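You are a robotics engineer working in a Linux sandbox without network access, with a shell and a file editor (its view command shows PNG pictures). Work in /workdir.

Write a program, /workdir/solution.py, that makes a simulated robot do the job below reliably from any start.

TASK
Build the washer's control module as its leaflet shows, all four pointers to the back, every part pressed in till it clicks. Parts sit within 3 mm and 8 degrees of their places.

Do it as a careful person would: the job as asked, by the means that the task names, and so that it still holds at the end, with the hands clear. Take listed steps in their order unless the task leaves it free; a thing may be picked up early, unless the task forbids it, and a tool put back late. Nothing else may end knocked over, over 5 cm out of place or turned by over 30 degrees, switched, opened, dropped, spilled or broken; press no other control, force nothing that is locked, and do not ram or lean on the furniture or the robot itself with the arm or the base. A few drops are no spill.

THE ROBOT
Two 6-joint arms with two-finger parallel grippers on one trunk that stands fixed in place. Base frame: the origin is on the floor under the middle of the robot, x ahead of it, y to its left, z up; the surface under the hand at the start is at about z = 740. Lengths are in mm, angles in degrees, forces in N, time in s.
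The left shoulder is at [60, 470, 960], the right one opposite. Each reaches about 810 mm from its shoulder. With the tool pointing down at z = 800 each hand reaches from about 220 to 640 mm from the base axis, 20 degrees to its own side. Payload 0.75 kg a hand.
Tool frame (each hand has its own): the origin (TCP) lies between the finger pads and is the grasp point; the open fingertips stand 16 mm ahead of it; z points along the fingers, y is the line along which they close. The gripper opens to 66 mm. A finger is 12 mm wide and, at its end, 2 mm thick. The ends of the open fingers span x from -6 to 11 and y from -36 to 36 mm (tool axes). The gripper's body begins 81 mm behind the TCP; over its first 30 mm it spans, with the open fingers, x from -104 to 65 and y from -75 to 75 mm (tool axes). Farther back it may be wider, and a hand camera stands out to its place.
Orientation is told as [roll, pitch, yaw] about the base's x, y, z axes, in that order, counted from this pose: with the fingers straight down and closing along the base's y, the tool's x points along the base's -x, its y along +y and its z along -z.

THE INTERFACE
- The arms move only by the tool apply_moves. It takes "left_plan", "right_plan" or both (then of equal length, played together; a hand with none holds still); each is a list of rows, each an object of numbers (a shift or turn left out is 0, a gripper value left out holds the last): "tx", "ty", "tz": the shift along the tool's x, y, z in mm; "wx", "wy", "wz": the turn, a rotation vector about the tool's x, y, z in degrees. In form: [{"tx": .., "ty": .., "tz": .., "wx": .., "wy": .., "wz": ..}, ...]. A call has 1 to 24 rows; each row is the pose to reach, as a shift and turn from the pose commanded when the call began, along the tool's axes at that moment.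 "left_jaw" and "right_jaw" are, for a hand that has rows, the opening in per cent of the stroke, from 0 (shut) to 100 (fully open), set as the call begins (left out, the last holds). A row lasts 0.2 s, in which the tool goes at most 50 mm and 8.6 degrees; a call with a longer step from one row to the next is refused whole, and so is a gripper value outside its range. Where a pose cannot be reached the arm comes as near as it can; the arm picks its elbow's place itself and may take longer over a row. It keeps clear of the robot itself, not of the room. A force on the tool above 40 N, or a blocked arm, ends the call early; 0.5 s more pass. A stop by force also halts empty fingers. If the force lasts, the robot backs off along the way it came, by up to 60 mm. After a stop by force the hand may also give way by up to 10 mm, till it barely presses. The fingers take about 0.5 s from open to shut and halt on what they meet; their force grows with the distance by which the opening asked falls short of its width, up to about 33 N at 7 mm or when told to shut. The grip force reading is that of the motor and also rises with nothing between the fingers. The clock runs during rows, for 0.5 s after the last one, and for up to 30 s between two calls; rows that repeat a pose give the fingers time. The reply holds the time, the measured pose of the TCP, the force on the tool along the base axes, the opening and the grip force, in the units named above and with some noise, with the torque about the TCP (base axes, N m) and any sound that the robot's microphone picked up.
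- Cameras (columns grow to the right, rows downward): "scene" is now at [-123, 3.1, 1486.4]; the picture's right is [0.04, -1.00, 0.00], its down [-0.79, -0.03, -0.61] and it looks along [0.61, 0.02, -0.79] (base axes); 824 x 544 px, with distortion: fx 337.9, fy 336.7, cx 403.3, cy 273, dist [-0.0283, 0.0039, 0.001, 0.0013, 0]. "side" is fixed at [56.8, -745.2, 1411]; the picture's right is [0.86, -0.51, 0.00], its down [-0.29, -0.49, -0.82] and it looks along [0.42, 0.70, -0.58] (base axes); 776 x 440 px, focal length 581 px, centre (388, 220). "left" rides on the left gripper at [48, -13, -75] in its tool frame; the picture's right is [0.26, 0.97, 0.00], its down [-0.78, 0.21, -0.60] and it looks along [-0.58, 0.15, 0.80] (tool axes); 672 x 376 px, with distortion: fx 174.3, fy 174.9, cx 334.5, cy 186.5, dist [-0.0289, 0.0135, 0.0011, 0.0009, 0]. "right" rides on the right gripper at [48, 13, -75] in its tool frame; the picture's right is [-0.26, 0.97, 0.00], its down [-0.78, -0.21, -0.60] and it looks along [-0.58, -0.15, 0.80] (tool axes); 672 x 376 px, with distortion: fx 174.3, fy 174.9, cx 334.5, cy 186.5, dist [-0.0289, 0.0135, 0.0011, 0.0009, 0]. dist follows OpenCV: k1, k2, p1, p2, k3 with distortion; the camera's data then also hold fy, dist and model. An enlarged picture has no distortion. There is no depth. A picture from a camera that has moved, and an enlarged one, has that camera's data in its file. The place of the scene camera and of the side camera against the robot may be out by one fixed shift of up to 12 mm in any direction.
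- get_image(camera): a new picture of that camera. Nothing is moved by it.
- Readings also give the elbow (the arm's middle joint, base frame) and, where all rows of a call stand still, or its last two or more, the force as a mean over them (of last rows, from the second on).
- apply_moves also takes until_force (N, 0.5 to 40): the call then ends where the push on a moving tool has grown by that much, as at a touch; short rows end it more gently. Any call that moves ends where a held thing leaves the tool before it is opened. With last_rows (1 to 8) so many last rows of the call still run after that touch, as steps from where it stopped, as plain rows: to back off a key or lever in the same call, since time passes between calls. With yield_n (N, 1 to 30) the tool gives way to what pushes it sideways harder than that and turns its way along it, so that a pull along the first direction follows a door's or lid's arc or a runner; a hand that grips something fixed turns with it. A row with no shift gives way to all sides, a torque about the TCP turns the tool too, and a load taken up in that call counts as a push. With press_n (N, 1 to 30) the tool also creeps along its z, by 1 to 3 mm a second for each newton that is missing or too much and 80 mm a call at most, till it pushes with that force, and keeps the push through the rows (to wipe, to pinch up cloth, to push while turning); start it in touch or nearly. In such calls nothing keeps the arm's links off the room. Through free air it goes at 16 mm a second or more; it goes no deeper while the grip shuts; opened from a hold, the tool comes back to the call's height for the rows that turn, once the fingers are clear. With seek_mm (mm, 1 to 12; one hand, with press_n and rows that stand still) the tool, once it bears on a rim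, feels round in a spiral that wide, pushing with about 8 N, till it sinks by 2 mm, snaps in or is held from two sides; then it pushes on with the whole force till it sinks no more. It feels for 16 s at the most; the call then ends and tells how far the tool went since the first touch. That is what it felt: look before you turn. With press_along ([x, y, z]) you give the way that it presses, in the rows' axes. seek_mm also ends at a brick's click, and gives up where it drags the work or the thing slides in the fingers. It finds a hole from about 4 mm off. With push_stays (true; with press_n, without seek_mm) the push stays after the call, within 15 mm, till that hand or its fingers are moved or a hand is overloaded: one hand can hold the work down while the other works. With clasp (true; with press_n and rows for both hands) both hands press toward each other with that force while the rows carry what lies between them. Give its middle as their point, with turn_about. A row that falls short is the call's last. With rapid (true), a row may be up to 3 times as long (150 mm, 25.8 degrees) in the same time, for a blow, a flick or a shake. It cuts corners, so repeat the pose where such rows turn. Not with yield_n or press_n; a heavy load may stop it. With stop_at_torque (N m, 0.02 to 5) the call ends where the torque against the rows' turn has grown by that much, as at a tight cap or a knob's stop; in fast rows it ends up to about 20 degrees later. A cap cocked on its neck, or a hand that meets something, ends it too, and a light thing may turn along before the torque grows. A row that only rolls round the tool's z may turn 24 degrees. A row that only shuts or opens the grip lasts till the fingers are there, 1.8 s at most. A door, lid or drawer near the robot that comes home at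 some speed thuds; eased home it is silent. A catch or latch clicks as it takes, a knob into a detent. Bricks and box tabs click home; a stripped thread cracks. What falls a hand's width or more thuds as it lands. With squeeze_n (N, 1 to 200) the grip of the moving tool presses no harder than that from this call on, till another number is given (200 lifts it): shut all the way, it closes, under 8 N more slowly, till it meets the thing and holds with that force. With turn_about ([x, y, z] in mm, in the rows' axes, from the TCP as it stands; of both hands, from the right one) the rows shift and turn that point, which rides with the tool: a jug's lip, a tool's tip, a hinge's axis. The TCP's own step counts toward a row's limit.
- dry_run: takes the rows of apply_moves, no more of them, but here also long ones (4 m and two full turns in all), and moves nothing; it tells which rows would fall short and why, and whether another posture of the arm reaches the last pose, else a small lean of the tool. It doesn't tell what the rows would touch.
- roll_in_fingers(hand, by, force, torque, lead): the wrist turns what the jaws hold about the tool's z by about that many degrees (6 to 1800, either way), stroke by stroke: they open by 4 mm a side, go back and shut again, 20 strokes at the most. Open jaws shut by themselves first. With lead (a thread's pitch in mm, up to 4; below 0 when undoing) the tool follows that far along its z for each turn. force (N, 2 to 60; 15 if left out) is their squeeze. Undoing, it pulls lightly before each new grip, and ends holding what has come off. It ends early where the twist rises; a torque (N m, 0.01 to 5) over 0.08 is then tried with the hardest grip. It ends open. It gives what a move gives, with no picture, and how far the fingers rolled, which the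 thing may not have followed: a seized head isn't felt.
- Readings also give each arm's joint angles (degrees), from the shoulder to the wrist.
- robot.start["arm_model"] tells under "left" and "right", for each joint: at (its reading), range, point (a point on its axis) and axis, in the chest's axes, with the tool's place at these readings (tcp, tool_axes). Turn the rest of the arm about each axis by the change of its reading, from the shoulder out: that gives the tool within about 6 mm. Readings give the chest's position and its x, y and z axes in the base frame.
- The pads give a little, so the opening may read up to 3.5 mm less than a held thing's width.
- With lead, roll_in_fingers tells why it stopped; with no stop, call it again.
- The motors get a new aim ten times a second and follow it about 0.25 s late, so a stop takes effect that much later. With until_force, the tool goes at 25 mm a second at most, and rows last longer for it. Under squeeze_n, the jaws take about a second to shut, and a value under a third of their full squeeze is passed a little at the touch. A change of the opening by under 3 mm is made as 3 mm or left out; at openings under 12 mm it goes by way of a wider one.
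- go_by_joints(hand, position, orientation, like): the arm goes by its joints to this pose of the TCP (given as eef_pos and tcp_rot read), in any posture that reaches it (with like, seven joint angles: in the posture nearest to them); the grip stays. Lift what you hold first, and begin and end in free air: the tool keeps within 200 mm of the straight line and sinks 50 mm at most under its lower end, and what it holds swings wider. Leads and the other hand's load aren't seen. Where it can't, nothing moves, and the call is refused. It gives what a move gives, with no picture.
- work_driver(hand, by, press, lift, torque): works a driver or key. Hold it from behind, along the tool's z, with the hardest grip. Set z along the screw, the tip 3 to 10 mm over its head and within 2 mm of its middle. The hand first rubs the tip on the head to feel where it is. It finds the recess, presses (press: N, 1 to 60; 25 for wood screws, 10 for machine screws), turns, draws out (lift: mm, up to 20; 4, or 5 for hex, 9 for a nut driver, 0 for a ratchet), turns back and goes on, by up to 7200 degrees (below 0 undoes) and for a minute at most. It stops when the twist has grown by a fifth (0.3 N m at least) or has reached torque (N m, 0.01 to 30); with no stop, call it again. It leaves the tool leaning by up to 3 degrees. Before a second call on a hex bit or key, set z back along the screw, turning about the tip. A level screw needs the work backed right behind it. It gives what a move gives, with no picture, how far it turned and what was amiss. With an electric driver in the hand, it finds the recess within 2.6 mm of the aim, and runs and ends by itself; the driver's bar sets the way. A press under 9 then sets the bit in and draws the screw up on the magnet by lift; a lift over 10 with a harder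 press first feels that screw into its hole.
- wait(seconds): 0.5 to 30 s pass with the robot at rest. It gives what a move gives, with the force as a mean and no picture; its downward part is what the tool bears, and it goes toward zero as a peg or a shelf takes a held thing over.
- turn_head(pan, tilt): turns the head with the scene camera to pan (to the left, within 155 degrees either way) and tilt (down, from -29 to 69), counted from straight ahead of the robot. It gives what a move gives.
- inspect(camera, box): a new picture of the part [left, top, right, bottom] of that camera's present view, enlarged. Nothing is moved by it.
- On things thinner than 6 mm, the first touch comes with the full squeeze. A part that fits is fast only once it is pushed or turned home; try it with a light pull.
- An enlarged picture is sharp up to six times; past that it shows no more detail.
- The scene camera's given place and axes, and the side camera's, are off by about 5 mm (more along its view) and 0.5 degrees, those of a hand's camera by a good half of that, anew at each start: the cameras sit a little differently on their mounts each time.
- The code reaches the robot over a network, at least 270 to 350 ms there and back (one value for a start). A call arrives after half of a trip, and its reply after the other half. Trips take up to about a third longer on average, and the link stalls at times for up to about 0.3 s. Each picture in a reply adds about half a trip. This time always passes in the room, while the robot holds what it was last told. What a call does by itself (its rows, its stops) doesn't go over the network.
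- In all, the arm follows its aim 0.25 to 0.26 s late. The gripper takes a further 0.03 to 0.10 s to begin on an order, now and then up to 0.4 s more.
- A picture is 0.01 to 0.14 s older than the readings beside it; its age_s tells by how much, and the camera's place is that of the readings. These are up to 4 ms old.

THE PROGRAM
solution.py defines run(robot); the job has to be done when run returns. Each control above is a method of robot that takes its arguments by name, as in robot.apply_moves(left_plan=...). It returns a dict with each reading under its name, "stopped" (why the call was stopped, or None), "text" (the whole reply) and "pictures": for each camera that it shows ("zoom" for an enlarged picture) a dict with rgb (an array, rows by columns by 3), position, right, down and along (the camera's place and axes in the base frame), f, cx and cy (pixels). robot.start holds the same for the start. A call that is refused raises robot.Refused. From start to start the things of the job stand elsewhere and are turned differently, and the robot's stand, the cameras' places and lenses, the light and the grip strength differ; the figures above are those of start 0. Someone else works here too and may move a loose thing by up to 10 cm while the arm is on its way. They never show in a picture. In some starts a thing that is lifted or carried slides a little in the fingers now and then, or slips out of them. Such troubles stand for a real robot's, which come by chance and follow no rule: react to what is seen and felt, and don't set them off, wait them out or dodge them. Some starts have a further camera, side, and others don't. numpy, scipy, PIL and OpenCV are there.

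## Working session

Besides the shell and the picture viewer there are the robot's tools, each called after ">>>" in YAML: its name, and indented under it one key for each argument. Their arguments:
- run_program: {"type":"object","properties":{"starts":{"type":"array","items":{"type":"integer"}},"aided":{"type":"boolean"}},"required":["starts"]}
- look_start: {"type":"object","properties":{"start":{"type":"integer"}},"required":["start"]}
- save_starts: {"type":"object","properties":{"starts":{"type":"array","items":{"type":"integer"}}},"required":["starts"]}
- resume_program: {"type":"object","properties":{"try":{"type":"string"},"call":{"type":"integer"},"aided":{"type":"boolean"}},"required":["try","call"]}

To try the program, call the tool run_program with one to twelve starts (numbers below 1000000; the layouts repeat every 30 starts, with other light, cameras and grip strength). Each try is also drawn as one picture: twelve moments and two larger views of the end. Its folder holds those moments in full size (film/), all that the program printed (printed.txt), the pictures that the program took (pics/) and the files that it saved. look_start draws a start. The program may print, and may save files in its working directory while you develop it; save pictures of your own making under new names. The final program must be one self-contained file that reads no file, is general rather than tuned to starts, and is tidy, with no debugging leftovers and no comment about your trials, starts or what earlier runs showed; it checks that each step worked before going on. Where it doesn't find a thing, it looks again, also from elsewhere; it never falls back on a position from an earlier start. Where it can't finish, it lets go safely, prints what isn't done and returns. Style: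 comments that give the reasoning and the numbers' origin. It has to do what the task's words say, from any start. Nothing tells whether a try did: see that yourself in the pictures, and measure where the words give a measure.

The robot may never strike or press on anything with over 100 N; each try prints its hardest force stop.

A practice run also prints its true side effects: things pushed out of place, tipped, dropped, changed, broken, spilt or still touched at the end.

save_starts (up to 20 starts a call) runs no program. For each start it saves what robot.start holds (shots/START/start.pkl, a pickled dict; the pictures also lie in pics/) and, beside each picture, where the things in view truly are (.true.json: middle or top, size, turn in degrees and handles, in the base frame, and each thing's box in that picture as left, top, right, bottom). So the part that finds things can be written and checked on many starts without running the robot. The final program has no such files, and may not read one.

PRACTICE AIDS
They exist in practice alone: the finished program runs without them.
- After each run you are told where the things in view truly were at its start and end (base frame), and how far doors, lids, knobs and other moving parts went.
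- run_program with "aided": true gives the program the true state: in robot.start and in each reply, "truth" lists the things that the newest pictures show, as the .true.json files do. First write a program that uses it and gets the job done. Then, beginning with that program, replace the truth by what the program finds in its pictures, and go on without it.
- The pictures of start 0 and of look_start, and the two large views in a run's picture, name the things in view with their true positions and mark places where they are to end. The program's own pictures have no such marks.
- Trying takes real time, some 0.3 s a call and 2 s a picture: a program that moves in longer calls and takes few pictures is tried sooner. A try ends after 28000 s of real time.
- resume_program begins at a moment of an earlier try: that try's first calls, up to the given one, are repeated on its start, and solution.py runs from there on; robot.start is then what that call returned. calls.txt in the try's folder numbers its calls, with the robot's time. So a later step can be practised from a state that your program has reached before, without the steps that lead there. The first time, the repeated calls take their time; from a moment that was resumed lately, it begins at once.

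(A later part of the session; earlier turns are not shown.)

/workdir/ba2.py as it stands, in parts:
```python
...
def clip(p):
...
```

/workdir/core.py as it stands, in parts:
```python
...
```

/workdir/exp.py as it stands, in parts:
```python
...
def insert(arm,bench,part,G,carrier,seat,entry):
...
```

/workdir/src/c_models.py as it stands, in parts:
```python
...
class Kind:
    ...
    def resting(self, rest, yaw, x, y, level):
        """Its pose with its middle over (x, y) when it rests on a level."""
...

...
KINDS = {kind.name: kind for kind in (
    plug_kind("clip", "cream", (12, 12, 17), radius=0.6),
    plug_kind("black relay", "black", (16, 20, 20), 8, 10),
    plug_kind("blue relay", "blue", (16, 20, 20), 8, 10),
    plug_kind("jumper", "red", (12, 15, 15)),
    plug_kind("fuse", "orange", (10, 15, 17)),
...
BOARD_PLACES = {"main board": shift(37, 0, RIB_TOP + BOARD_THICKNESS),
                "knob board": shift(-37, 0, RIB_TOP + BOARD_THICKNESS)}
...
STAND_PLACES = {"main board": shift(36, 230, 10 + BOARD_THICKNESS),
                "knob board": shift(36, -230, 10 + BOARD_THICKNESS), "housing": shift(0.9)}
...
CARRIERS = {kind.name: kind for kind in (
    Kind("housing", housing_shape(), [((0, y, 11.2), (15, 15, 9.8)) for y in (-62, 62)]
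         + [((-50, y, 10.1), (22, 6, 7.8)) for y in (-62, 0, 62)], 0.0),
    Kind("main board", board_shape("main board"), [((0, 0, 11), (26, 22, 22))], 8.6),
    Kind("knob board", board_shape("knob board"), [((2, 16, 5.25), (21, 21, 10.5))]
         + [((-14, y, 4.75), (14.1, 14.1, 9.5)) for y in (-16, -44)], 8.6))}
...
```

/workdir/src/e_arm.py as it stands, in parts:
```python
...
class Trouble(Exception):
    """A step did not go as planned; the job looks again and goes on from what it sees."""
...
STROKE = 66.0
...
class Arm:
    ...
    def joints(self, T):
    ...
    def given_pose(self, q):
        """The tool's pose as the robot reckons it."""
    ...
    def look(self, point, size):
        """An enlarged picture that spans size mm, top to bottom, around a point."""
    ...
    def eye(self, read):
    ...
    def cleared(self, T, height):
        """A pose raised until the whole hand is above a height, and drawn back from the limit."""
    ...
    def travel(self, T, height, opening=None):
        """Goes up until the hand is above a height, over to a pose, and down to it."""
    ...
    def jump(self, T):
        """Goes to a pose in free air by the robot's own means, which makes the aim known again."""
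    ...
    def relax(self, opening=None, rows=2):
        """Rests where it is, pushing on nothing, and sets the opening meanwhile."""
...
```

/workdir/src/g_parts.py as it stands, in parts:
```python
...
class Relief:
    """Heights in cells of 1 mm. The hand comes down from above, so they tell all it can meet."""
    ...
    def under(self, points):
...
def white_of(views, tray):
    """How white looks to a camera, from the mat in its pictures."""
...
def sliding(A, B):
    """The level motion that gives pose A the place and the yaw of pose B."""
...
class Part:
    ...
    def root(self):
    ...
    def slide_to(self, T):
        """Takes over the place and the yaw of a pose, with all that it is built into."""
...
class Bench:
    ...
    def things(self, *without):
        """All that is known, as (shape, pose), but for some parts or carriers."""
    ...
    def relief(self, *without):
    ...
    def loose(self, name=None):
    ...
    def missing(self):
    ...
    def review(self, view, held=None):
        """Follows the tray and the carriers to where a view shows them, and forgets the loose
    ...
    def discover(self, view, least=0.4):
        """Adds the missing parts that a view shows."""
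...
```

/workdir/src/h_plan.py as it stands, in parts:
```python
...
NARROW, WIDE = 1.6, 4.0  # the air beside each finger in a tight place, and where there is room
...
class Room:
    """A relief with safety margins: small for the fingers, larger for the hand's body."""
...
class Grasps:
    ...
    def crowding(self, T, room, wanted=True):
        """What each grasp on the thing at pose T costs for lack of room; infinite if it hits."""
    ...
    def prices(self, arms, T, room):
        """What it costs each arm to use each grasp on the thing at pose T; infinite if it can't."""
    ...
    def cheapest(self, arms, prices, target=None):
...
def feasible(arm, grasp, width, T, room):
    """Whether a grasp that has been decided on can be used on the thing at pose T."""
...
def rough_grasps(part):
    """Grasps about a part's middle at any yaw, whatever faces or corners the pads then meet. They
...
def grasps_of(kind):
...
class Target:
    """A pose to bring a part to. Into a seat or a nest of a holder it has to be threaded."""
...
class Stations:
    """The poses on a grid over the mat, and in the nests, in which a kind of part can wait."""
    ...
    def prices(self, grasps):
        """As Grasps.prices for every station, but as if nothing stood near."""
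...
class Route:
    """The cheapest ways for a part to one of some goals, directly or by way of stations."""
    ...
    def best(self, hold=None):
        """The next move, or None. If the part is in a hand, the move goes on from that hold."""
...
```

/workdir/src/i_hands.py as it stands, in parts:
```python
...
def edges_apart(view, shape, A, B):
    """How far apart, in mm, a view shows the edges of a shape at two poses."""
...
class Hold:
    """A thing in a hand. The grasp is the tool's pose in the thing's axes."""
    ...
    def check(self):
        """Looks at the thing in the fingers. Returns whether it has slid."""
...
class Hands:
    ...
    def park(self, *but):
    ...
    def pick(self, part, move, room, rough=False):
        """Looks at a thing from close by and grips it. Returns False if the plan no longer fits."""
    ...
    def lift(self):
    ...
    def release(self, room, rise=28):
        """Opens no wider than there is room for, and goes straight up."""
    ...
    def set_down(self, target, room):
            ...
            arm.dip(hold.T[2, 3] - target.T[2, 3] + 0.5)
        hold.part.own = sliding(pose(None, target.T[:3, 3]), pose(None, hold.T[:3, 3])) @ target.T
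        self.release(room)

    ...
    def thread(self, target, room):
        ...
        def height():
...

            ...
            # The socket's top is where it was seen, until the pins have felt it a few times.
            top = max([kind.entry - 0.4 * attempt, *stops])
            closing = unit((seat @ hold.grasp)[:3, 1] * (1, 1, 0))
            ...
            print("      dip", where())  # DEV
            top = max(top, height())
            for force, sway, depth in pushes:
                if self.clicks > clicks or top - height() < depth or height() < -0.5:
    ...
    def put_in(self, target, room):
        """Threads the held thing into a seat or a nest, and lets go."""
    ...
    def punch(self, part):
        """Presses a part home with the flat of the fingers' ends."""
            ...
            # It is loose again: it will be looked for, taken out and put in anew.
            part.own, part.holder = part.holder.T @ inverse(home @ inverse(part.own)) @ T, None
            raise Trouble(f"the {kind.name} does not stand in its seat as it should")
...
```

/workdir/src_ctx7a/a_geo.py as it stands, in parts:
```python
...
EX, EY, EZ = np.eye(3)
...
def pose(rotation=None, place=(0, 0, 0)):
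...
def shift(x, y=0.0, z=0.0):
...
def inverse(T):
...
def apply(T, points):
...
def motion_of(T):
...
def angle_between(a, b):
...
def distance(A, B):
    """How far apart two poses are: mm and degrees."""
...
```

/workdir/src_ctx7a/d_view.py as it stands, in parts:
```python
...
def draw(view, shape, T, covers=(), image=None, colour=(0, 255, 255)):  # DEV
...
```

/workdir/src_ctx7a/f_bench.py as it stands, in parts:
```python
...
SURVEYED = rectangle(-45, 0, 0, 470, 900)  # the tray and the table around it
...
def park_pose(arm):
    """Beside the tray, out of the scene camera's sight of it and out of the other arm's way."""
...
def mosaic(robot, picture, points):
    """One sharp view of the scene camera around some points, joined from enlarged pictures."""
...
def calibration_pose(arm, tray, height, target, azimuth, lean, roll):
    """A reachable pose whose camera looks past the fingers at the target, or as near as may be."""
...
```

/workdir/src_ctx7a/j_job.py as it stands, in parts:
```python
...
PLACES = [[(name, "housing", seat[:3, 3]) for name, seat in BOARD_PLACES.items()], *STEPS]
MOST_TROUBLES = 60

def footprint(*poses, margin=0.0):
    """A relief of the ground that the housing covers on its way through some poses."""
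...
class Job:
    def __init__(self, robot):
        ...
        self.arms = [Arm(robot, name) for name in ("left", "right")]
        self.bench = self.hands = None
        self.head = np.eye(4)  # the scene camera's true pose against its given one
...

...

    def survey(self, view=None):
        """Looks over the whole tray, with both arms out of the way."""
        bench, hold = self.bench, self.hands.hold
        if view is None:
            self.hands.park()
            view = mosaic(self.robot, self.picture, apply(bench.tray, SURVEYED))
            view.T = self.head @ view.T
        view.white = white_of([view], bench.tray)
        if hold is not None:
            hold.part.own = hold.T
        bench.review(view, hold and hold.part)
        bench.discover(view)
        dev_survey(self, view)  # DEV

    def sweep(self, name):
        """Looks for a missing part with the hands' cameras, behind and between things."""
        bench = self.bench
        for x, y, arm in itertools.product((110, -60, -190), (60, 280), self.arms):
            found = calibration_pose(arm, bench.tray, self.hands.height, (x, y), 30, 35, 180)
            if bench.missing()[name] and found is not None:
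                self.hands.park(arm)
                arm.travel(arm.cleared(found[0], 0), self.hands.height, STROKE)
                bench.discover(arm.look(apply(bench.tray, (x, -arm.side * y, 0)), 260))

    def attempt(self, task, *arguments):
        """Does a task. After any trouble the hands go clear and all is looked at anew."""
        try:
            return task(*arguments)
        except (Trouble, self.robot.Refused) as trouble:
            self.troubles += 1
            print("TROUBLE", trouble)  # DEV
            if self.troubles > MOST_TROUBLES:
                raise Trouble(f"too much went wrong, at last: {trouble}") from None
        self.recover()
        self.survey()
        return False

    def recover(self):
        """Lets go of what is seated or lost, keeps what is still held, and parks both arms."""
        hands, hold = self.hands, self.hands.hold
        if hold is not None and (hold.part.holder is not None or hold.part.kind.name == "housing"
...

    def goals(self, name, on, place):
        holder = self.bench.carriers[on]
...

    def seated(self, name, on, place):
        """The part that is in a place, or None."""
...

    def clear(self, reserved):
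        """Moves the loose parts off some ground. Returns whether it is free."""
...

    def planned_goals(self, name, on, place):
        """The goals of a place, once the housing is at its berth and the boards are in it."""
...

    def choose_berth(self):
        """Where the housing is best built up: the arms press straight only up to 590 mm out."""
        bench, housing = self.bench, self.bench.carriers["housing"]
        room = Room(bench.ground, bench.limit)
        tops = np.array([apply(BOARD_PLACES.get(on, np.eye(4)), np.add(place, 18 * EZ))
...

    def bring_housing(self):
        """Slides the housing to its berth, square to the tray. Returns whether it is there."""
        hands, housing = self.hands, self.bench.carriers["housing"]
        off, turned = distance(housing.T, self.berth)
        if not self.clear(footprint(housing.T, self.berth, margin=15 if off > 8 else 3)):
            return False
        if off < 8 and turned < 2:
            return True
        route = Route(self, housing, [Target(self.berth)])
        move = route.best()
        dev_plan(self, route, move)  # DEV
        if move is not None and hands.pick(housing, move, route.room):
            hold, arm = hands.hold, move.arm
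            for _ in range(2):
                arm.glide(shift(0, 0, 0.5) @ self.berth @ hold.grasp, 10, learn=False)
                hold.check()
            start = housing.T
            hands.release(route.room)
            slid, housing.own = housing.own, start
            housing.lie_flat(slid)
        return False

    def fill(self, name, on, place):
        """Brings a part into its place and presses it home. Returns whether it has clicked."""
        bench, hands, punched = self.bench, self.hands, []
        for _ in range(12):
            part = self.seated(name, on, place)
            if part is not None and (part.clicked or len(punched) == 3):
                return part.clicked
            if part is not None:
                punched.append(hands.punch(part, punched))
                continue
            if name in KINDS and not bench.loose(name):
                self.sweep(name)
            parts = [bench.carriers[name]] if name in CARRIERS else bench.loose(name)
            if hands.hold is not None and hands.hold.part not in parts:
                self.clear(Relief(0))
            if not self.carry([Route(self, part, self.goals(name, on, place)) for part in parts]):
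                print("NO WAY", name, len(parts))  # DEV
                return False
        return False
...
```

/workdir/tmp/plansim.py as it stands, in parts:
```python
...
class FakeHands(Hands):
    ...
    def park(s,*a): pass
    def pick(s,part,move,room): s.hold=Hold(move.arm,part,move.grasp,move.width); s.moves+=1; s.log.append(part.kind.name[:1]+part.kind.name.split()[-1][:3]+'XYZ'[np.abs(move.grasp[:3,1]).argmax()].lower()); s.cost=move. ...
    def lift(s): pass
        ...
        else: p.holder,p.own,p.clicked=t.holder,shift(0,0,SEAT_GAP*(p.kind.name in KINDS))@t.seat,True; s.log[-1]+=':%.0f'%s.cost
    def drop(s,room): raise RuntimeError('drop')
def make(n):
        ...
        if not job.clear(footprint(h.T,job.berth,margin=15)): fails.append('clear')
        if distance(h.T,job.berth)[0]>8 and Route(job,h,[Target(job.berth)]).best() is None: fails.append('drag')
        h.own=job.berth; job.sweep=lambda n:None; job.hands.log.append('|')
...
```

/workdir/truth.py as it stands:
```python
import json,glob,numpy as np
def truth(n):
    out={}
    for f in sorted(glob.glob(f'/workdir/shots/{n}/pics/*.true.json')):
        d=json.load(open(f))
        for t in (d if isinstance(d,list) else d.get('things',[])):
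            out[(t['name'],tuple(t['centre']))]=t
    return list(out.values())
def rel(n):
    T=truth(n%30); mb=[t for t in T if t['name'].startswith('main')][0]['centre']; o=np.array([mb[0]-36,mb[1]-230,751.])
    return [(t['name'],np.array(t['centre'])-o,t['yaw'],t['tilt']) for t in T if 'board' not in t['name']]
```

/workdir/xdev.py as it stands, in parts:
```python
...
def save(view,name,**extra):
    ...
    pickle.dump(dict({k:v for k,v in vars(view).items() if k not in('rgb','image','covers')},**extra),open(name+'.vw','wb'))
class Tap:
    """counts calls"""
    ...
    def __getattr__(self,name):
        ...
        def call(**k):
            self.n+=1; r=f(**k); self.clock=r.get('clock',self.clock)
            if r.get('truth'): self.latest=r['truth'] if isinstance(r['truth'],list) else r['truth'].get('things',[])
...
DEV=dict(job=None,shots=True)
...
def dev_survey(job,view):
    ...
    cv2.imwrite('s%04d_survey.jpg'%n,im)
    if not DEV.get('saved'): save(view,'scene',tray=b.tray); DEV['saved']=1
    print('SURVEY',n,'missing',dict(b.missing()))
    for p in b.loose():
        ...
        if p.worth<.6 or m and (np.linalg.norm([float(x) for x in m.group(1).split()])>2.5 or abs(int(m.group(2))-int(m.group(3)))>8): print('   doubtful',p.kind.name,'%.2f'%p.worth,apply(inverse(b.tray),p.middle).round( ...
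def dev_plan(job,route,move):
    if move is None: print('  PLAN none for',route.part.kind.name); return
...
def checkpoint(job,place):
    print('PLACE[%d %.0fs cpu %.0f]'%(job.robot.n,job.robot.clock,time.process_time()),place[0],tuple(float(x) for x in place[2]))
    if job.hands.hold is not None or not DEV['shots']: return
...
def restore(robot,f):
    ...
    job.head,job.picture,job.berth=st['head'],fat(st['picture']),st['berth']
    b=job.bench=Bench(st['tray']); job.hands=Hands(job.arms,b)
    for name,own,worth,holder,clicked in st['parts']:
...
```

```bash
cd /workdir; python - <<'EOF'
def sub(f,a,b,n=1):
    s=open(f).read(); assert s.count(a)>=1,(f,a); assert n!=1 or s.count(a)==1,(f,a,s.count(a)); open(f,'w').write(s.replace(a,b))
f='src/i_hands.py'
sub(f,"hold.part.own = sliding(pose(None, target.T[:3, 3]), pose(None, hold.T[:3, 3])) @ target.T","hold.part.own = shift(*(hold.T - target.T)[:2, 3]) @ target.T")
sub(f,"part.own, part.holder = part.holder.T @ inverse(home @ inverse(part.own)) @ T, None","part.own, part.holder = T, None")
sub(f,"top = max([kind.entry - 0.4 * attempt, *stops])","top = min(max([kind.entry - 0.4 * attempt, *stops]), kind.entry + 1.5)")
sub(f,"            top = max(top, height())\n","            top = np.clip(height(), top, kind.entry + 1.5)\n")
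f='src/j_job.py'
s=open(f).read()
s=s.replace("MOST_TROUBLES = 60","MOST_TROUBLES = 80")
a=s.index('    def survey(self, view=None):'); b=s.index('    def goals(self, name, on, place):')
s=s[:a]+'''    def survey(self, view=None):
        """Looks over the whole tray, with both arms out of the way."""
        bench, hold = self.bench, self.hands.hold
        if view is None:
            self.hands.park()
            view = mosaic(self.robot, self.picture, apply(bench.tray, SURVEYED))
            view.T = self.head @ view.T
        view.white = white_of([view], bench.tray)
        if hold is not None:
            hold.part.own = hold.T
        bench.review(view, hold and hold.part)
        bench.discover(view)
        self.hands.stale = False
        dev_survey(self, view)  # DEV

    def sweep(self, name):
        """Looks for a missing part with the hands' cameras, behind and between things."""
        bench = self.bench
        for x, y, arm in itertools.product((110, -60, -190), (60, 280), self.arms):
            found = calibration_pose(arm, bench.tray, self.hands.height, (x, y), 30, 35, 180)
            if not bench.loose(name) and found is not None:
                self.hands.park(arm)
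                arm.travel(arm.cleared(found[0], 0), self.hands.height, STROKE)
                view = arm.look(apply(bench.tray, (x, -arm.side * y, 0)), 260)
                bench.discover(view)
                dev_sweep(self, view)  # DEV

    def attempt(self, task, *arguments):
        """Does a task. After any trouble the hands go clear, and None is returned."""
        try:
            if self.hands.stale:
                self.survey()
            return task(*arguments)
        except (Trouble, self.robot.Refused) as trouble:
            self.troubles += 1
            print("TROUBLE", trouble)  # DEV
            if self.troubles > MOST_TROUBLES:
                raise Trouble(f"too much went wrong, at last: {trouble}") from None
        self.recover()
        self.hands.stale = True
        return None

    def recover(self):
        """Lets go of what is seated or lost, keeps what is still held, and parks both arms."""
        hands, hold = self.hands, self.hands.hold
        if hold is not None:
            hold.arm.relax()
            if hold.lost and hold.part.holder is None:  # it is looked for below where it left
                hold.part.own = sliding(hold.part.T, hold.T) @ hold.part.T
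            if hold.lost or hold.part.root.kind.name == "housing":
                hands.hold, hold.arm.load = None, 0.0
                hold.arm.relax(0 if hold.lost else hold.width + 2 * NARROW, 3)
        for arm in self.arms:
            for _ in range(3):
                try:
                    if distance(arm.T, park_pose(arm))[0] > 60:
                        arm.glide(arm.cleared(arm.T, hands.height + 20), step=12, learn=False)
                        hands.park(*set(self.arms) - {arm})
                    break
                except Trouble as trouble:
                    print("TROUBLE in recovery", trouble)  # DEV
                    arm.jump(shift(0, 0, 60) @ arm.given_pose(arm.read))

    # Moving parts

    def stations(self, kind):
        if kind not in self.tables or distance(self.tables[kind].tray, self.bench.tray)[0] > 2:
            self.tables = dict([*self.tables.items()][-1:])  # they are large
            self.tables[kind] = Stations(kind, self.arms, self.bench)
        return self.tables[kind]

    def carry(self, routes):
        """Makes one move, on the cheapest of some routes. Returns whether there was one to make."""
        hands, planned = self.hands, None
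        if hands.hold is None:
            moves = [(move, route) for route in routes for move in [route.best()] if move]
            if not moves:
                return any(self.fetch(route) for route in routes)
            planned, route = min(moves, key=lambda item: item[0].cost)
            dev_plan(self, route, planned)  # DEV
            if not hands.pick(route.part, planned, route.room):
                return True
            hands.lift()
            hands.hold.check()
        hold = hands.hold
        route = next(route for route in routes if route.part is hold.part)
        move = route.best(hold)
        dev_plan(self, route, move)  # DEV
        if planned and planned.target.holder and not (move and move.target.holder):
            self.bench.shunned.append((hold.arm, planned.target.T @ planned.grasp))
        if move is not None and move.target.holder is not None:
            hands.put_in(move.target, route.room)
        elif move is not None:
            hands.set_down(move.target, route.room)
        else:
            self.put_away(route.room)
        return True

    def put_away(self, room):
        """Gets rid of the held thing: a board goes back on its stand, if it can."""
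        hold = self.hands.hold
        T = self.bench.tray @ STAND_PLACES.get(hold.part.kind.name, np.eye(4))
        if hold.part.kind.name in BOARD_PLACES and feasible(hold.arm, hold.grasp, hold.width, T, room):
            self.hands.set_down(Target(T), room)
        else:
            self.hands.drop(room)

    def fetch(self, route):
        """Takes a part that no clean grasp reaches to open ground. Returns whether a hand can try."""
        part = route.part
        if part.kind.name in CARRIERS:
            return False
        grasps = rough_grasps(part)
        move = grasps.cheapest(self.arms, grasps.prices(self.arms, part.T, route.room))
        print("  FETCH", part.kind.name, move.arm.name, "%.1f" % move.cost, apply(inverse(self.bench.tray), part.middle), "lean %.0f" % angle_between((part.T @ move.grasp)[:3, 2], -EZ), move.width)  # DEV
        if np.isfinite(move.cost) and self.hands.pick(part, move, route.room, rough=True):
            self.hands.lift()
            self.hands.drop(route.room)
        return np.isfinite(move.cost)

'''+s[b:]
a=s.index('    def clear(self, reserved):'); b=s.index('    def planned_goals(')
s=s[:a]+'''    def clear(self, reserved, *but):
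        """Moves the loose parts off some ground. Returns whether it is free."""
        for _ in range(20):
            if self.hands.stale:
                self.survey()
            hold = self.hands.hold
            parts = [hold.part] if hold else [
                part for part in self.bench.loose() if part not in but
                and reserved.under(apply(part.T, part.kind.probes)).any()]
            if not parts:
                return True
            routes = (Route(self, part, [goal for place in itertools.chain(*PLACES)
                                         if place[0] == part.kind.name
                                         for goal in self.planned_goals(*place)], reserved)
                      for part in parts)
            if not any(self.carry([route]) for route in routes):
                return False
        return False

'''+s[b:]
s=s.replace("room = Room(bench.ground, bench.limit)","room = Room(bench, bench.ground)")
a=s.index('    def bring_housing(self):')
s=s[:a]+'''    def bring_housing(self):
        """Slides the housing to its berth, by itself or by a board that is fast in it. Returns False
        as long as there is more to do about that."""
        bench, hands, housing = self.bench, self.hands, self.bench.carriers["housing"]
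        carriers = [part for part in bench.carriers.values() if part is housing or part.clicked]
        off, turned = distance(housing.T, self.berth)
        # Once the building has begun, it has to have been pushed far to be worth bringing back.
        there = off < 10 and turned < 3 if len(carriers) == 1 else off < 30 and turned < 8
        free = self.clear(footprint(housing.T, margin=3) if there
                          else footprint(housing.T, self.berth, margin=15))
        if there or not free:
            return True
        options, ground = [], Room(bench, bench.ground)
        for part in carriers:
            grasps, room = grasps_of(part.kind), Room(bench, bench.relief(part))
            goal = Target(self.berth @ inverse(housing.T) @ part.T)
            options.append((grasps.cheapest(self.arms, grasps.prices(self.arms, part.T, room)
                                            + grasps.prices(self.arms, goal.T, ground), goal),
                            part, room))
        move, part, room = min(options, key=lambda option: option[0].cost)
        print("  DRAG", part.kind.name, move.arm.name, "%.1f" % move.cost, off, turned)  # DEV
        if not np.isfinite(move.cost):
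            return True
        if hands.pick(part, move, room):
            hold = hands.hold
            for _ in range(2):
                move.arm.glide(shift(0, 0, 0.5) @ move.target.T @ hold.grasp, step=10, learn=False)
                hold.check()
            part.slide_to(hold.T)
            hands.release(ground)
            hands.stale = True
        return False

    def fill(self, name, on, place):
        """Brings a part into its place and presses it home. Returns whether it has clicked."""
        bench, hands = self.bench, self.hands
        for _ in range(14):
            part = self.seated(name, on, place)
            if part is not None and part.clicked:
                return True
            if hands.hold is not None and (part is not None or hands.hold.part.kind.name != name):
                self.clear(Relief(0))
            if part is not None:
                hands.punch(part)
                continue
            if hands.stale and hands.hold is None:
                self.survey()
            if name in KINDS and not bench.loose(name):
                self.sweep(name)
            parts = [bench.carriers[name]] if name in CARRIERS else bench.loose(name)
            if not self.carry([Route(self, part, self.goals(name, on, place)) for part in parts]):
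                print("NO WAY", name, len(parts))  # DEV
                for part in parts:  # its neighbours may be in the hand's way
                    self.clear(footprint(shift(part.middle)), part)
                return False
        return False

    def undone(self, places):
        return [place for place in places if not getattr(self.seated(*place), "clicked", False)]

    def build(self):
        if self.berth is None:  # DEV
            self.berth = self.choose_berth()
        for step in PLACES:
            self.hands.stale = True
            for _ in range(4):
                for place in self.undone(step):
                    for _ in range(4):
                        any(self.attempt(self.bring_housing) for _ in range(5))
                        checkpoint(self, place)  # DEV
                        if self.attempt(self.fill, *place) is not None:
                            break
                if not self.undone(step):
                    break
                self.hands.stale = True
            else:
                print("STEP FAILED", self.undone(step))  # DEV
                if step is not PLACES[0]: continue  # DEV
                return
'''
s=s.replace("self.bench = self.hands = None","self.bench = self.hands = self.berth = None")
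open(f,'w').write(s)

f='xdev.py'
sub(f,"def dev_plan(job,route,move):",'''def dev_sweep(job,view):
    b=job.bench; im=None
    for shape,T in b.things(b.stand): im=draw(view,shape,T,(),im)
    cv2.imwrite('s%04d_sweep.jpg'%job.robot.n,im); print('SWEEP',job.robot.n,'missing',dict(b.missing())); dev_save(view,'sweep',state=bench_state(b))
def bench_state(b): return dict(tray=b.tray,parts=[(p.kind.name,p.own,p.worth,None if p.holder is None else p.holder.kind.name,p.clicked) for p in [*b.carriers.values(),*b.parts]])
def dev_save(view,label,**extra):
    if not DEV['shots']: return
    d={k:v for k,v in vars(view).items() if k not in('rgb','image','covers')}
    pickle.dump(dict(d,jpg=cv2.imencode('.jpg',view.rgb[...,::-1],[cv2.IMWRITE_JPEG_QUALITY,95,cv2.IMWRITE_JPEG_SAMPLING_FACTOR,cv2.IMWRITE_JPEG_SAMPLING_FACTOR_444])[1],truth=DEV['job'].robot.latest,**extra),open('v%04d_%s.pkl'%(DEV['job'].robot.n,label),'wb'))
def dev_hold(hold,view,expected,T,share,slid,has_slid):
    kind=hold.part.kind; hands=DEV['job'].hands
    print("    hold%s %.2f %s | %.2f %s apart %.2f open %.1f"%(' SLID' if has_slid else '',share,motion_of(inverse(expected)@T).round(1),slid[1],motion_of(inverse(expected)@slid[0]).round(1),edges_apart(view,kind.shape,T,slid[0]),hold.arm.opening),truth_of(hands,kind,T),truth_of(hands,kind,slid[0]) if has_slid else '')
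    dev_save(view,'hold',kind=kind.name,expected=expected,found=T,slid=slid[0],tray=hands.bench.tray)
    if has_slid or share<.7: shot(view,'hold',(kind.shape,slid[0] if has_slid else T))
def dev_plan(job,route,move):''')
sub(f,"    if not DEV.get('saved'): save(view,'scene',tray=b.tray); DEV['saved']=1\n","    dev_save(view,'survey',state=bench_state(b))\n")
sub(f,"            self.n+=1; r=f(**k);","            if time.time()-T0>LIMIT: raise RuntimeError('out of real time')\n            self.n+=1; r=f(**k);")
sub(f,"class Tap:","T0,LIMIT=time.time(),7000\nclass Tap:")
sub(f,"    b=job.bench=Bench(st['tray']); job.hands=Hands(job.arms,b)","    b=job.bench=Bench(st['tray']); job.hands=Hands(job.arms,b); b.limit=job.arms[0].limit")
sub(f,"print('PLACE[%d %.0fs cpu %.0f]'%(job.robot.n,job.robot.clock,time.process_time())","print('PLACE[%d %.0fs cpu %.0f real %.0f]'%(job.robot.n,job.robot.clock,time.process_time(),time.time()-T0)")
f='tmp/plansim.py'
s=open(f).read()
s=s.replace("    def pick(s,part,move,room): s.hold=Hold(move.arm,part,move.grasp,move.width); s.moves+=1;","    def pick(s,part,move,room,rough=False): s.hold=Hold(move.arm,part,move.grasp,move.width); s.hold.check=lambda:0; s.moves+=1;")
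s=s.replace("    def drop(s,room): raise RuntimeError('drop')",'''    def release(s,room): s.hold=None
    def drop(s,room):
        h=s.hold; arm=h.arm; arm.read=arm.joints(h.part.T@h.grasp); arm.travel=lambda *a:None
        def glide(T,**k): arm.read=arm.joints(T)
        arm.glide=glide; Hands.drop(s,room); s.bench.parts.append(h.part); s.stale=False; s.log[-1]+='>FETCH%s'%apply(inverse(s.bench.tray),h.part.middle).round()''')
s=s.replace("        if distance(h.T,job.berth)[0]>8 and Route(job,h,[Target(job.berth)]).best() is None: fails.append('drag')","        if distance(h.T,job.berth)[0]>8 and Route(job,h,[Target(job.berth)]).best() is None: fails.append('drag')")
open(f,'w').write(s)
EOF
./mk.sh; (python tmp/plansim.py 3 7 10 13 18 19 0 1 2 4 > tmp/ps1.txt 2>&1 &  python tmp/plansim.py 5 6 8 9 11 12 14 15 16 17 > tmp/ps2.txt 2>&1; wait); cat tmp/ps1.txt tmp/ps2.txt
```

```text
3 tray [520. 170.] berth [490. 155.] moves 52 49s FAILS ['fuse'] 
    ddisy>m | mboay:0 kboax:5 cclix:6 cclix>m cclix:6 brely:4 brely>m brely:4 brely:5 brely:5 jjumy>m jjumy:4 ffusx>FETCH[ -5. 225.  16.] ffusx>FETCH[ -5. 225.  16.] ffusx>FETCH[ -5. 225.  16.] ffusx>FETCH[ -5. 225.  16.] ffusx>FETCH[ -5. 225.  16.] ffusx>FETCH[ -5. 225.  16.] ffusx>FETCH[ -5. 225.  16.] ffusx>FETCH[ -5. 225.  16.] ffusx>FETCH[ -5. 225.  16.] ffusx>FETCH[ -5. 225.  16.] ffusx>FETCH[ -5. 225.  16.] ffusx>FETCH[ -5. 225.  16.] ffusx>FETCH[ -5. 225.  16.] ffusx>FETCH[ -5. 225.  16.] ffusx>FETCH[ -5. 225.  16.] ffusx>FETCH[ -5. 225.  16.] ffusx>FETCH[ -5. 225.  16.] ffusx>FETCH[ -5. 225.  16.] ffusx>FETCH[ -5. 225.  16.] ffusx>FETCH[ -5. 225.  16.] ffusx>FETCH[ -5. 225.  16.] ffusx>FETCH[ -5. 225.  16.] ffusx>FETCH[ -5. 225.  16.] ffusx>FETCH[ -5. 225.  16.] ffusx>FETCH[ -5. 225.  16.] ffusx>FETCH[ -5. 225.  16.]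 ffusx>FETCH[ -5. 225.  16.] ffusx>FETCH[ -5. 225.  16.] gkeyy>m gkeyy:3 ykeyy>m ykeyy:5 bkeyy>m bkeyy:5 ddisy:1 kknoy:0 kknox:1 kknox:1 ddiax:0
7 tray [570. -30.] berth [435. -30.] moves 31 23s FAILS [] 
    brely>m kknoy>m kknoy>m gkeyy>m | mboay:1 kboay:1 cclix>m cclix:4 cclix>m cclix:3 brely:3 brely>m brely:5 brely:6 brely>m brely:5 jjumy:3 ffusz>FETCH[-170. -150.    6.] ffusy>m ffusy>n ffusx:1 gkeyy:4 ykeyy:5 bkeyy>m bkeyy:6 ddisx>FETCH[-170.  255.   14.] ddisx:2 kknoy:0 kknox:1 kknox:1 ddiax:0
10 tray [520. -80.] berth [445. -50.] moves 29 30s FAILS [] 
    cclix>m brely>m ffusy>m | mboay:3 kboay:1 cclix:4 cclix>m cclix:3 brely:5 brely>m brely:3 brely:5 brely>m brely:5 jjumz>FETCH[ -65. -240.    7.] jjumy:3 ffusy>n ffusx:1 gkeyy:4 ykeyy>m ykeyy:5 bkeyy:6 ddisx>FETCH[ 55. 120.  14.] ddisx>m ddisx:2 kknoy:0 kknox:1 kknox:1 ddiax:0
13 tray [520.  70.] berth [460. 100.] moves 53 46s FAILS ['clip'] 
    cclix>m brely>m gkeyy>m | mboay:0 kboax:3 cclix>m cclix:4 ccliz>FETCH[ -50. -300.   10.] ccliy>FETCH[-170. -225.   10.] ccliy>FETCH[-170. -225.   10.] ccliy>FETCH[-170. -225.   10.] ccliy>FETCH[-170. -225.   10.] ccliy>FETCH[-170. -225.   10.] ccliy>FETCH[-170. -225.   10.] ccliy>FETCH[-170. -225.   10.] ccliy>FETCH[-170. -225.   10.] ccliy>FETCH[-170. -225.   10.] ccliy>FETCH[-170. -225.   10.] ccliy>FETCH[-170. -225.   10.] ccliy>FETCH[-170. -225.   10.] ccliy>FETCH[-170. -225.   10.] ccliy>FETCH[-170. -225.   10.] ccliy>FETCH[-170. -225.   10.] ccliy>FETCH[-170. -225.   10.] ccliy>FETCH[-170. -225.   10.] ccliy>FETCH[-170. -225.   10.] ccliy>FETCH[-170. -225.   10.] ccliy>FETCH[-170. -225.   10.] ccliy>FETCH[-170. -225.   10.] ccliy>FETCH[-170. -225.   10.] ccliy>FETCH[-170. -225.   10.] ccliy>FETCH[-170. -225.   10.] ccliy>FETCH[-170. -225.   10.] ccliy>FETCH[-170. -225.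   10.] ccliy>FETCH[-170. -225.   10.] brely:4 brely:6 brely:5 brely:5 jjumy>m jjumy:3 ffusy>n ffusx:1 gkeyy:3 ykeyy:5 bkeyy>m bkeyy:5 ddisy>m ddisy:8 kknoy:0 kknox:2 kknox:2 ddiax:3
18 tray [520.  70.] berth [460. 100.] moves 31 31s FAILS [] 
    jjumy>m kknox>m gkeyy>m ykeyy>m | mboay:0 kboax:3 cclix:6 cclix:5 brely:4 brelz>FETCH[ -5. 225.  10.] brelx:3 brely>m brely:5 brelz>FETCH[ -5. 225.   8.] brely>m brely:5 jjumy:3 ffusy>m ffusy>n ffusx:1 gkeyy:3 ykeyy:5 bkeyy>m bkeyy:5 ddisz>FETCH[ -5. 225.  11.] ddisy>m ddisy:8 kknoy:0 kknox:4 kknoy:2 ddiax:0
19 tray [520.  70.] berth [460. 100.] moves 29 24s FAILS [] 
    ffusy>m kknox>m ykeyy>m | mboay:0 kboax:3 cclix>m cclix:6 cclix>m cclix:4 brely:4 brelx>FETCH[ -5. 225.  10.] brelx:2 brely:7 brely>FETCH[ -5. 225.  10.] brelx>m brelx:3 jjumy:3 ffusy>m ffusy>n ffusx:1 gkeyy:6 ykeyy:5 bkeyy>m bkeyy:5 ddisy:1 kknoy:1 kknox:2 kknoy:1 ddiax:2
0 tray [520. -30.] berth [445.   0.] moves 26 24s FAILS [] 
    cclix>m brely>m brely>m kknoy>m | mboay:1 kboax:1 cclix:4 cclix>m cclix:3 brely:4 brely:4 brely:4 brely:5 jjumy:3 ffusy>n ffusx:1 gkeyy>m gkeyy:4 ykeyy:5 bkeyy>m bkeyy:5 ddisx:1 kknoy:0 kknox:1 kknox:1 ddiax:1
1 tray [620.  70.] berth [485. 100.] moves 57 31s FAILS ['fuse'] 
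    cclix>m brely>m jjumy>m kknox>m kknoy>m ddisy>m bkeyy>m | mboay:0 kboay:5 cclix:5 cclix>m cclix:3 brely:4 brely>m brely:4 brely:5 brely>m brely:5 jjumy:3 ffusy>n ffusx>FETCH[-170.  285.   16.] ffusx>FETCH[-170.  285.   16.] ffusx>FETCH[-170.  285.   16.] ffusx>FETCH[-170.  285.   16.] ffusx>FETCH[-170.  285.   16.] ffusx>FETCH[-170.  285.   16.] ffusx>FETCH[-170.  285.   16.] ffusx>FETCH[-170.  285.   16.] ffusx>FETCH[-170.  285.   16.] ffusx>FETCH[-170.  285.   16.] ffusx>FETCH[-170.  285.   16.] ffusx>FETCH[-170.  285.   16.] ffusx>FETCH[-170.  285.   16.] ffusx>FETCH[-170.  285.   16.] ffusx>FETCH[-170.  285.   16.] ffusx>FETCH[-170.  285.   16.] ffusx>FETCH[-170.  285.   16.] ffusx>FETCH[-170.  285.   16.] ffusx>FETCH[-170.  285.   16.] ffusx>FETCH[-170.  285.   16.] ffusx>FETCH[-170.  285.   16.] ffusx>FETCH[-170.  285.   16.] ffusx>FETCH[-170.  285.   16.] ffusx>FETCH[-170.  285.   16.] ffusx>FETCH[-170.  285.   16.] ffusx>FETCH[-170.  285.   16.] ffusx>FETCH[-170.  285.   16.] gkeyy>m gkeyy:3 ykeyy:5 bkeyy:5 ddisy:5 kknoy:0 kknox:3 kknox:2 ddiax>m ddiax:1
2 tray [520.  70.] berth [445.  40.] moves 25 21s FAILS [] 
    cclix>m jjumy>m ffusy>m gkeyy>m | mboay:0 kboax:2 cclix:4 cclix:4 brely:3 brely:5 brely:5 brely:5 jjumy:3 ffusy>n ffusx:1 gkeyy:4 ykeyy>m ykeyy:5 bkeyy:7 ddisy>m ddisy:1 kknoy:0 kknox:1 kknox:2 ddiax:1
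4 tray [520. -30.] berth [430.   0.] moves 27 18s FAILS [] 
    brely>m brely>m ddiay>m | mboay:0 kboax:1 cclix:4 cclix:6 brely:3 brely>m brely:4 brely:5 brely:5 jjumy>m jjumy:3 ffusy>FETCH[-170.  180.    5.] ffusy>m ffusy>n ffusx:1 gkeyy>m gkeyy:4 ykeyy:5 bkeyy:7 ddisx:1 kknoy:0 kknox:1 kknox:1 ddiax:0
5 tray [620. 120.] berth [485. 105.] moves 31 34s FAILS [] 
    cclix>m brely>m jjumy>m kknoy>m kknoy>m ykeyy>m | mboay:0 kboay:5 cclix>m cclix:4 cclix:3 brely:4 brely>m brely:4 brely:5 brely>m brely:5 jjumy:7 ffusy>m ffusy>n ffusx:3 gkeyy>m gkeyy:3 ykeyy:5 bkeyy>m bkeyy:5 ddisy:1 kknoy:0 kknox:1 kknox:2 ddiax:1
6 tray [520.  70.] berth [475. 100.] moves 25 23s FAILS [] 
    brely>m ddisx>m | mboay:0 kboax:3 cclix:4 cclix>m cclix:3 brely:5 brely:5 brely:5 brely:5 jjumy:6 ffusy>n ffusx:2 gkeyz>FETCH[ -65. -270.    7.] gkeyy>m gkeyy:3 ykeyy:5 bkeyy:5 ddisx:2 kknoy:0 kknox:1 kknoy:2 ddiay>m ddiax:0
8 tray [520.  70.] berth [475. 100.] moves 27 24s FAILS [] 
    ffusy>m | mboay:0 kboax:3 cclix>m cclix:4 cclix:4 brely:5 brely>m brely:4 brely:6 brelz>FETCH[-170.  120.    8.] brely>m brely:5 jjumy:3 ffusy>n ffusx:2 gkeyy>m gkeyy:3 ykeyy>m ykeyy:5 bkeyy:5 ddisx:1 kknoy:1 kknox:4 kknoy>m kknox:1 ddiax:1
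9 tray [520.  20.] berth [430.   5.] moves 26 23s FAILS [] 
    brely>m kknoy>m kknoy>m | mboay:0 kboax:1 cclix:7 cclix>m cclix:4 brely:4 brely>m brely:4 brely:6 brely>m brely:5 jjumy:3 ffusy>n ffusx:1 gkeyy:5 ykeyy:6 bkeyy>m bkeyy:5 ddisy:1 kknoy:0 kknox:1 kknox:1 ddiax:1
11 tray [520.  20.] berth [430.   5.] moves 27 21s FAILS [] 
    brely>m bkeyy>m | mboay:0 kboax:1 cclix>m cclix:4 cclix>m cclix:4 brely:4 brely>m brely:4 brely:5 brely:5 jjumz>FETCH[-170.  225.    6.] jjumy>m jjumy:3 ffusy>m ffusy>n ffusx:1 gkeyy:4 ykeyy:7 bkeyy:5 ddisy:1 kknoy:0 kknox:1 kknoy:1 ddiax:1
12 tray [570.  70.] berth [435. 100.] moves 28 29s FAILS [] 
    brely>m ffusy>m ykeyy>m | mboay:0 kboax:2 cclix:4 cclix>m cclix:5 brely:4 brely>m brely:4 brely:8 brely>m brely:5 jjumy:3 ffusy>n ffusx:3 gkeyz>FETCH[-155. -270.    7.] gkeyy:4 ykeyy:5 bkeyy>m bkeyy:5 ddisy>m ddisy:4 kknoy:0 kknox:2 kknoy:2 ddiax:2
14 tray [520.  70.] berth [460. 100.] moves 25 18s FAILS [] 
    bkeyy>m | mboay:0 kboax:3 cclix>m cclix:4 cclix>m cclix:3 brely:4 brely:5 brely:4 brely:9 jjumx>FETCH[ -5. 225.   8.] jjumx:2 ffusz>FETCH[-170.  165.    5.] ffusy>m ffusy>n ffusx:1 gkeyy:6 ykeyy:5 bkeyy:5 ddisy:1 kknoy:1 kknox:3 kknoy:3 ddiax:0
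15 tray [520.  70.] berth [460. 100.] moves 25 17s FAILS [] 
    cclix>m brely>m brely>m | mboay:0 kboax:3 cclix:5 cclix>m cclix:3 brely:4 brely>m brely:4 brely:5 brely:5 jjumy:3 ffusy>m ffusy>n ffusx:1 gkeyy:4 ykeyy:6 bkeyy:6 ddisy:1 kknoy:1 kknox:2 kknox:2 ddiax:3
16 tray [520. -30.] berth [430.   0.] moves 26 21s FAILS [] 
    brely>m ffusz>FETCH[-170.  180.    6.] kknoy>m kknoy>m | mboay:0 kboax:1 cclix:6 cclix>m cclix:4 brely:4 brely:4 brely:7 brely>m brely:6 jjumy:5 ffusy>n ffusx:1 gkeyy>m gkeyy:4 ykeyy:5 bkeyy:5 ddisx:1 kknoy:0 kknox:1 kknox:1 ddiax:1
17 tray [520.  70.] berth [475. 100.] moves 26 21s FAILS [] 
    brely>m jjumy>m ykeyy>m | mboay:0 kboax:3 cclix>m cclix:4 cclix>m cclix:3 brely:5 brely>m brely:4 brely:5 brely:5 jjumy:9 ffusy>m ffusy>n ffusx:2 gkeyy:5 ykeyy:5 bkeyy:5 ddisx:1 kknoy:0 kknox:1 kknoy:4 ddiax:1
```

```bash
cd /workdir; cat > tmp/d13.py <<'EOF'
import sys; sys.path.insert(0,'/workdir/tmp')
from plansim import *
job=make(13); b=job.bench
for p in b.loose('clip'): print(apply(inverse(b.tray),p.middle), p.T[2,:3])
k=KINDS['clip']; g=grasps_of(k); print(len(g.poses), collections.Counter('XYZ'[np.abs(G[:3,1]).argmax()] for G in g.poses))
room=Room(b,Relief(751))
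for r in range(3):
    T=k.resting(r,0,400,200,751); c=g.crowding(T,room); i=np.flatnonzero(np.isfinite(c))
    print(r,T[2,:3],len(i),collections.Counter(('XYZ'[np.abs(g.poses[j][:3,1]).argmax()],int(round(angle_between(-g.poses[j][:3,2],EZ)))) for j in i))
EOF
python tmp/d13.py; python - <<'EOF'
import sys; sys.path.insert(0,'/workdir')
from truth import *
import collections
for n in range(20):
    print(n,[(c.round(0).tolist(),t) for nm,c,y,t in rel(n) if 'clip' in nm])
EOF
```

```text
[ 120.   -155.12   -1.59] [-0.89  0.   -0.45]
[-137.75  -84.15    6.76] [-0.    1.   -0.07]
1286 Counter({'X': 646, 'Y': 640})
0 [ 0.    1.   -0.08] 150 Counter({('X', 75): 22, ('X', 60): 22, ('X', 52): 22, ('X', 90): 20, ('X', 135): 12, ('X', 120): 12, ('X', 105): 12, ('X', 45): 11, ('X', 38): 11, ('X', 150): 6})
1 [ 0.9   0.   -0.43] 107 Counter({('Y', 75): 21, ('Y', 90): 18, ('Y', 150): 12, ('Y', 135): 12, ('Y', 120): 12, ('Y', 105): 12, ('Y', 60): 11, ('Y', 165): 9})
2 [ 0.  0. -1.] 168 Counter({('Y', 165): 36, ('X', 165): 36, ('Y', 150): 24, ('Y', 135): 24, ('X', 150): 24, ('X', 135): 24})
0 [([-152.0, -43.0, 7.0], 94), ([-170.0, -137.0, 7.0], 94)]
1 [([-205.0, -38.0, 7.0], 94), ([-41.0, -217.0, 7.0], 94)]
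2 [([-199.0, -92.0, 7.0], 94), ([-162.0, -119.0, 7.0], 94)]
3 [([-213.0, 6.0, 7.0], 98), ([-166.0, -134.0, 7.0], 94)]
4 [([-139.0, -281.0, 7.0], 94), ([-190.0, -201.0, 7.0], 94)]
5 [([-132.0, -57.0, 7.0], 94), ([-31.0, -257.0, 7.0], 94)]
6 [([-146.0, -6.0, 7.0], 94), ([140.0, -198.0, -4.0], 94)]
7 [([-160.0, -130.0, 7.0], 94), ([-206.0, -246.0, 7.0], 94)]
8 [([-167.0, 29.0, 7.0], 94), ([-178.0, -75.0, 7.0], 94)]
9 [([-213.0, -217.0, 7.0], 98), ([-172.0, -185.0, 7.0], 94)]
10 [([-125.0, -36.0, 7.0], 94), ([-56.0, -322.0, 7.0], 94)]
11 [([-193.0, -327.0, 7.0], 94), ([-21.0, -182.0, 7.0], 94)]
12 [([-195.0, -164.0, 7.0], 94), ([-132.0, -256.0, 7.0], 94)]
13 [([120.0, -152.0, 0.0], 117), ([-135.0, -82.0, 7.0], 94)]
14 [([-171.0, -51.0, 7.0], 94), ([-202.0, -105.0, 7.0], 94)]
15 [([-124.0, -39.0, 7.0], 94), ([-206.0, -245.0, 7.0], 94)]
16 [([-136.0, -120.0, 7.0], 94), ([-148.0, -318.0, 7.0], 94)]
17 [([-131.0, -211.0, 7.0], 94), ([-207.0, -298.0, 7.0], 94)]
18 [([92.0, -289.0, 7.0], 94), ([-175.0, -197.0, 7.0], 94)]
19 [([-22.0, -243.0, 7.0], 94), ([-206.0, -175.0, 7.0], 94)]
```

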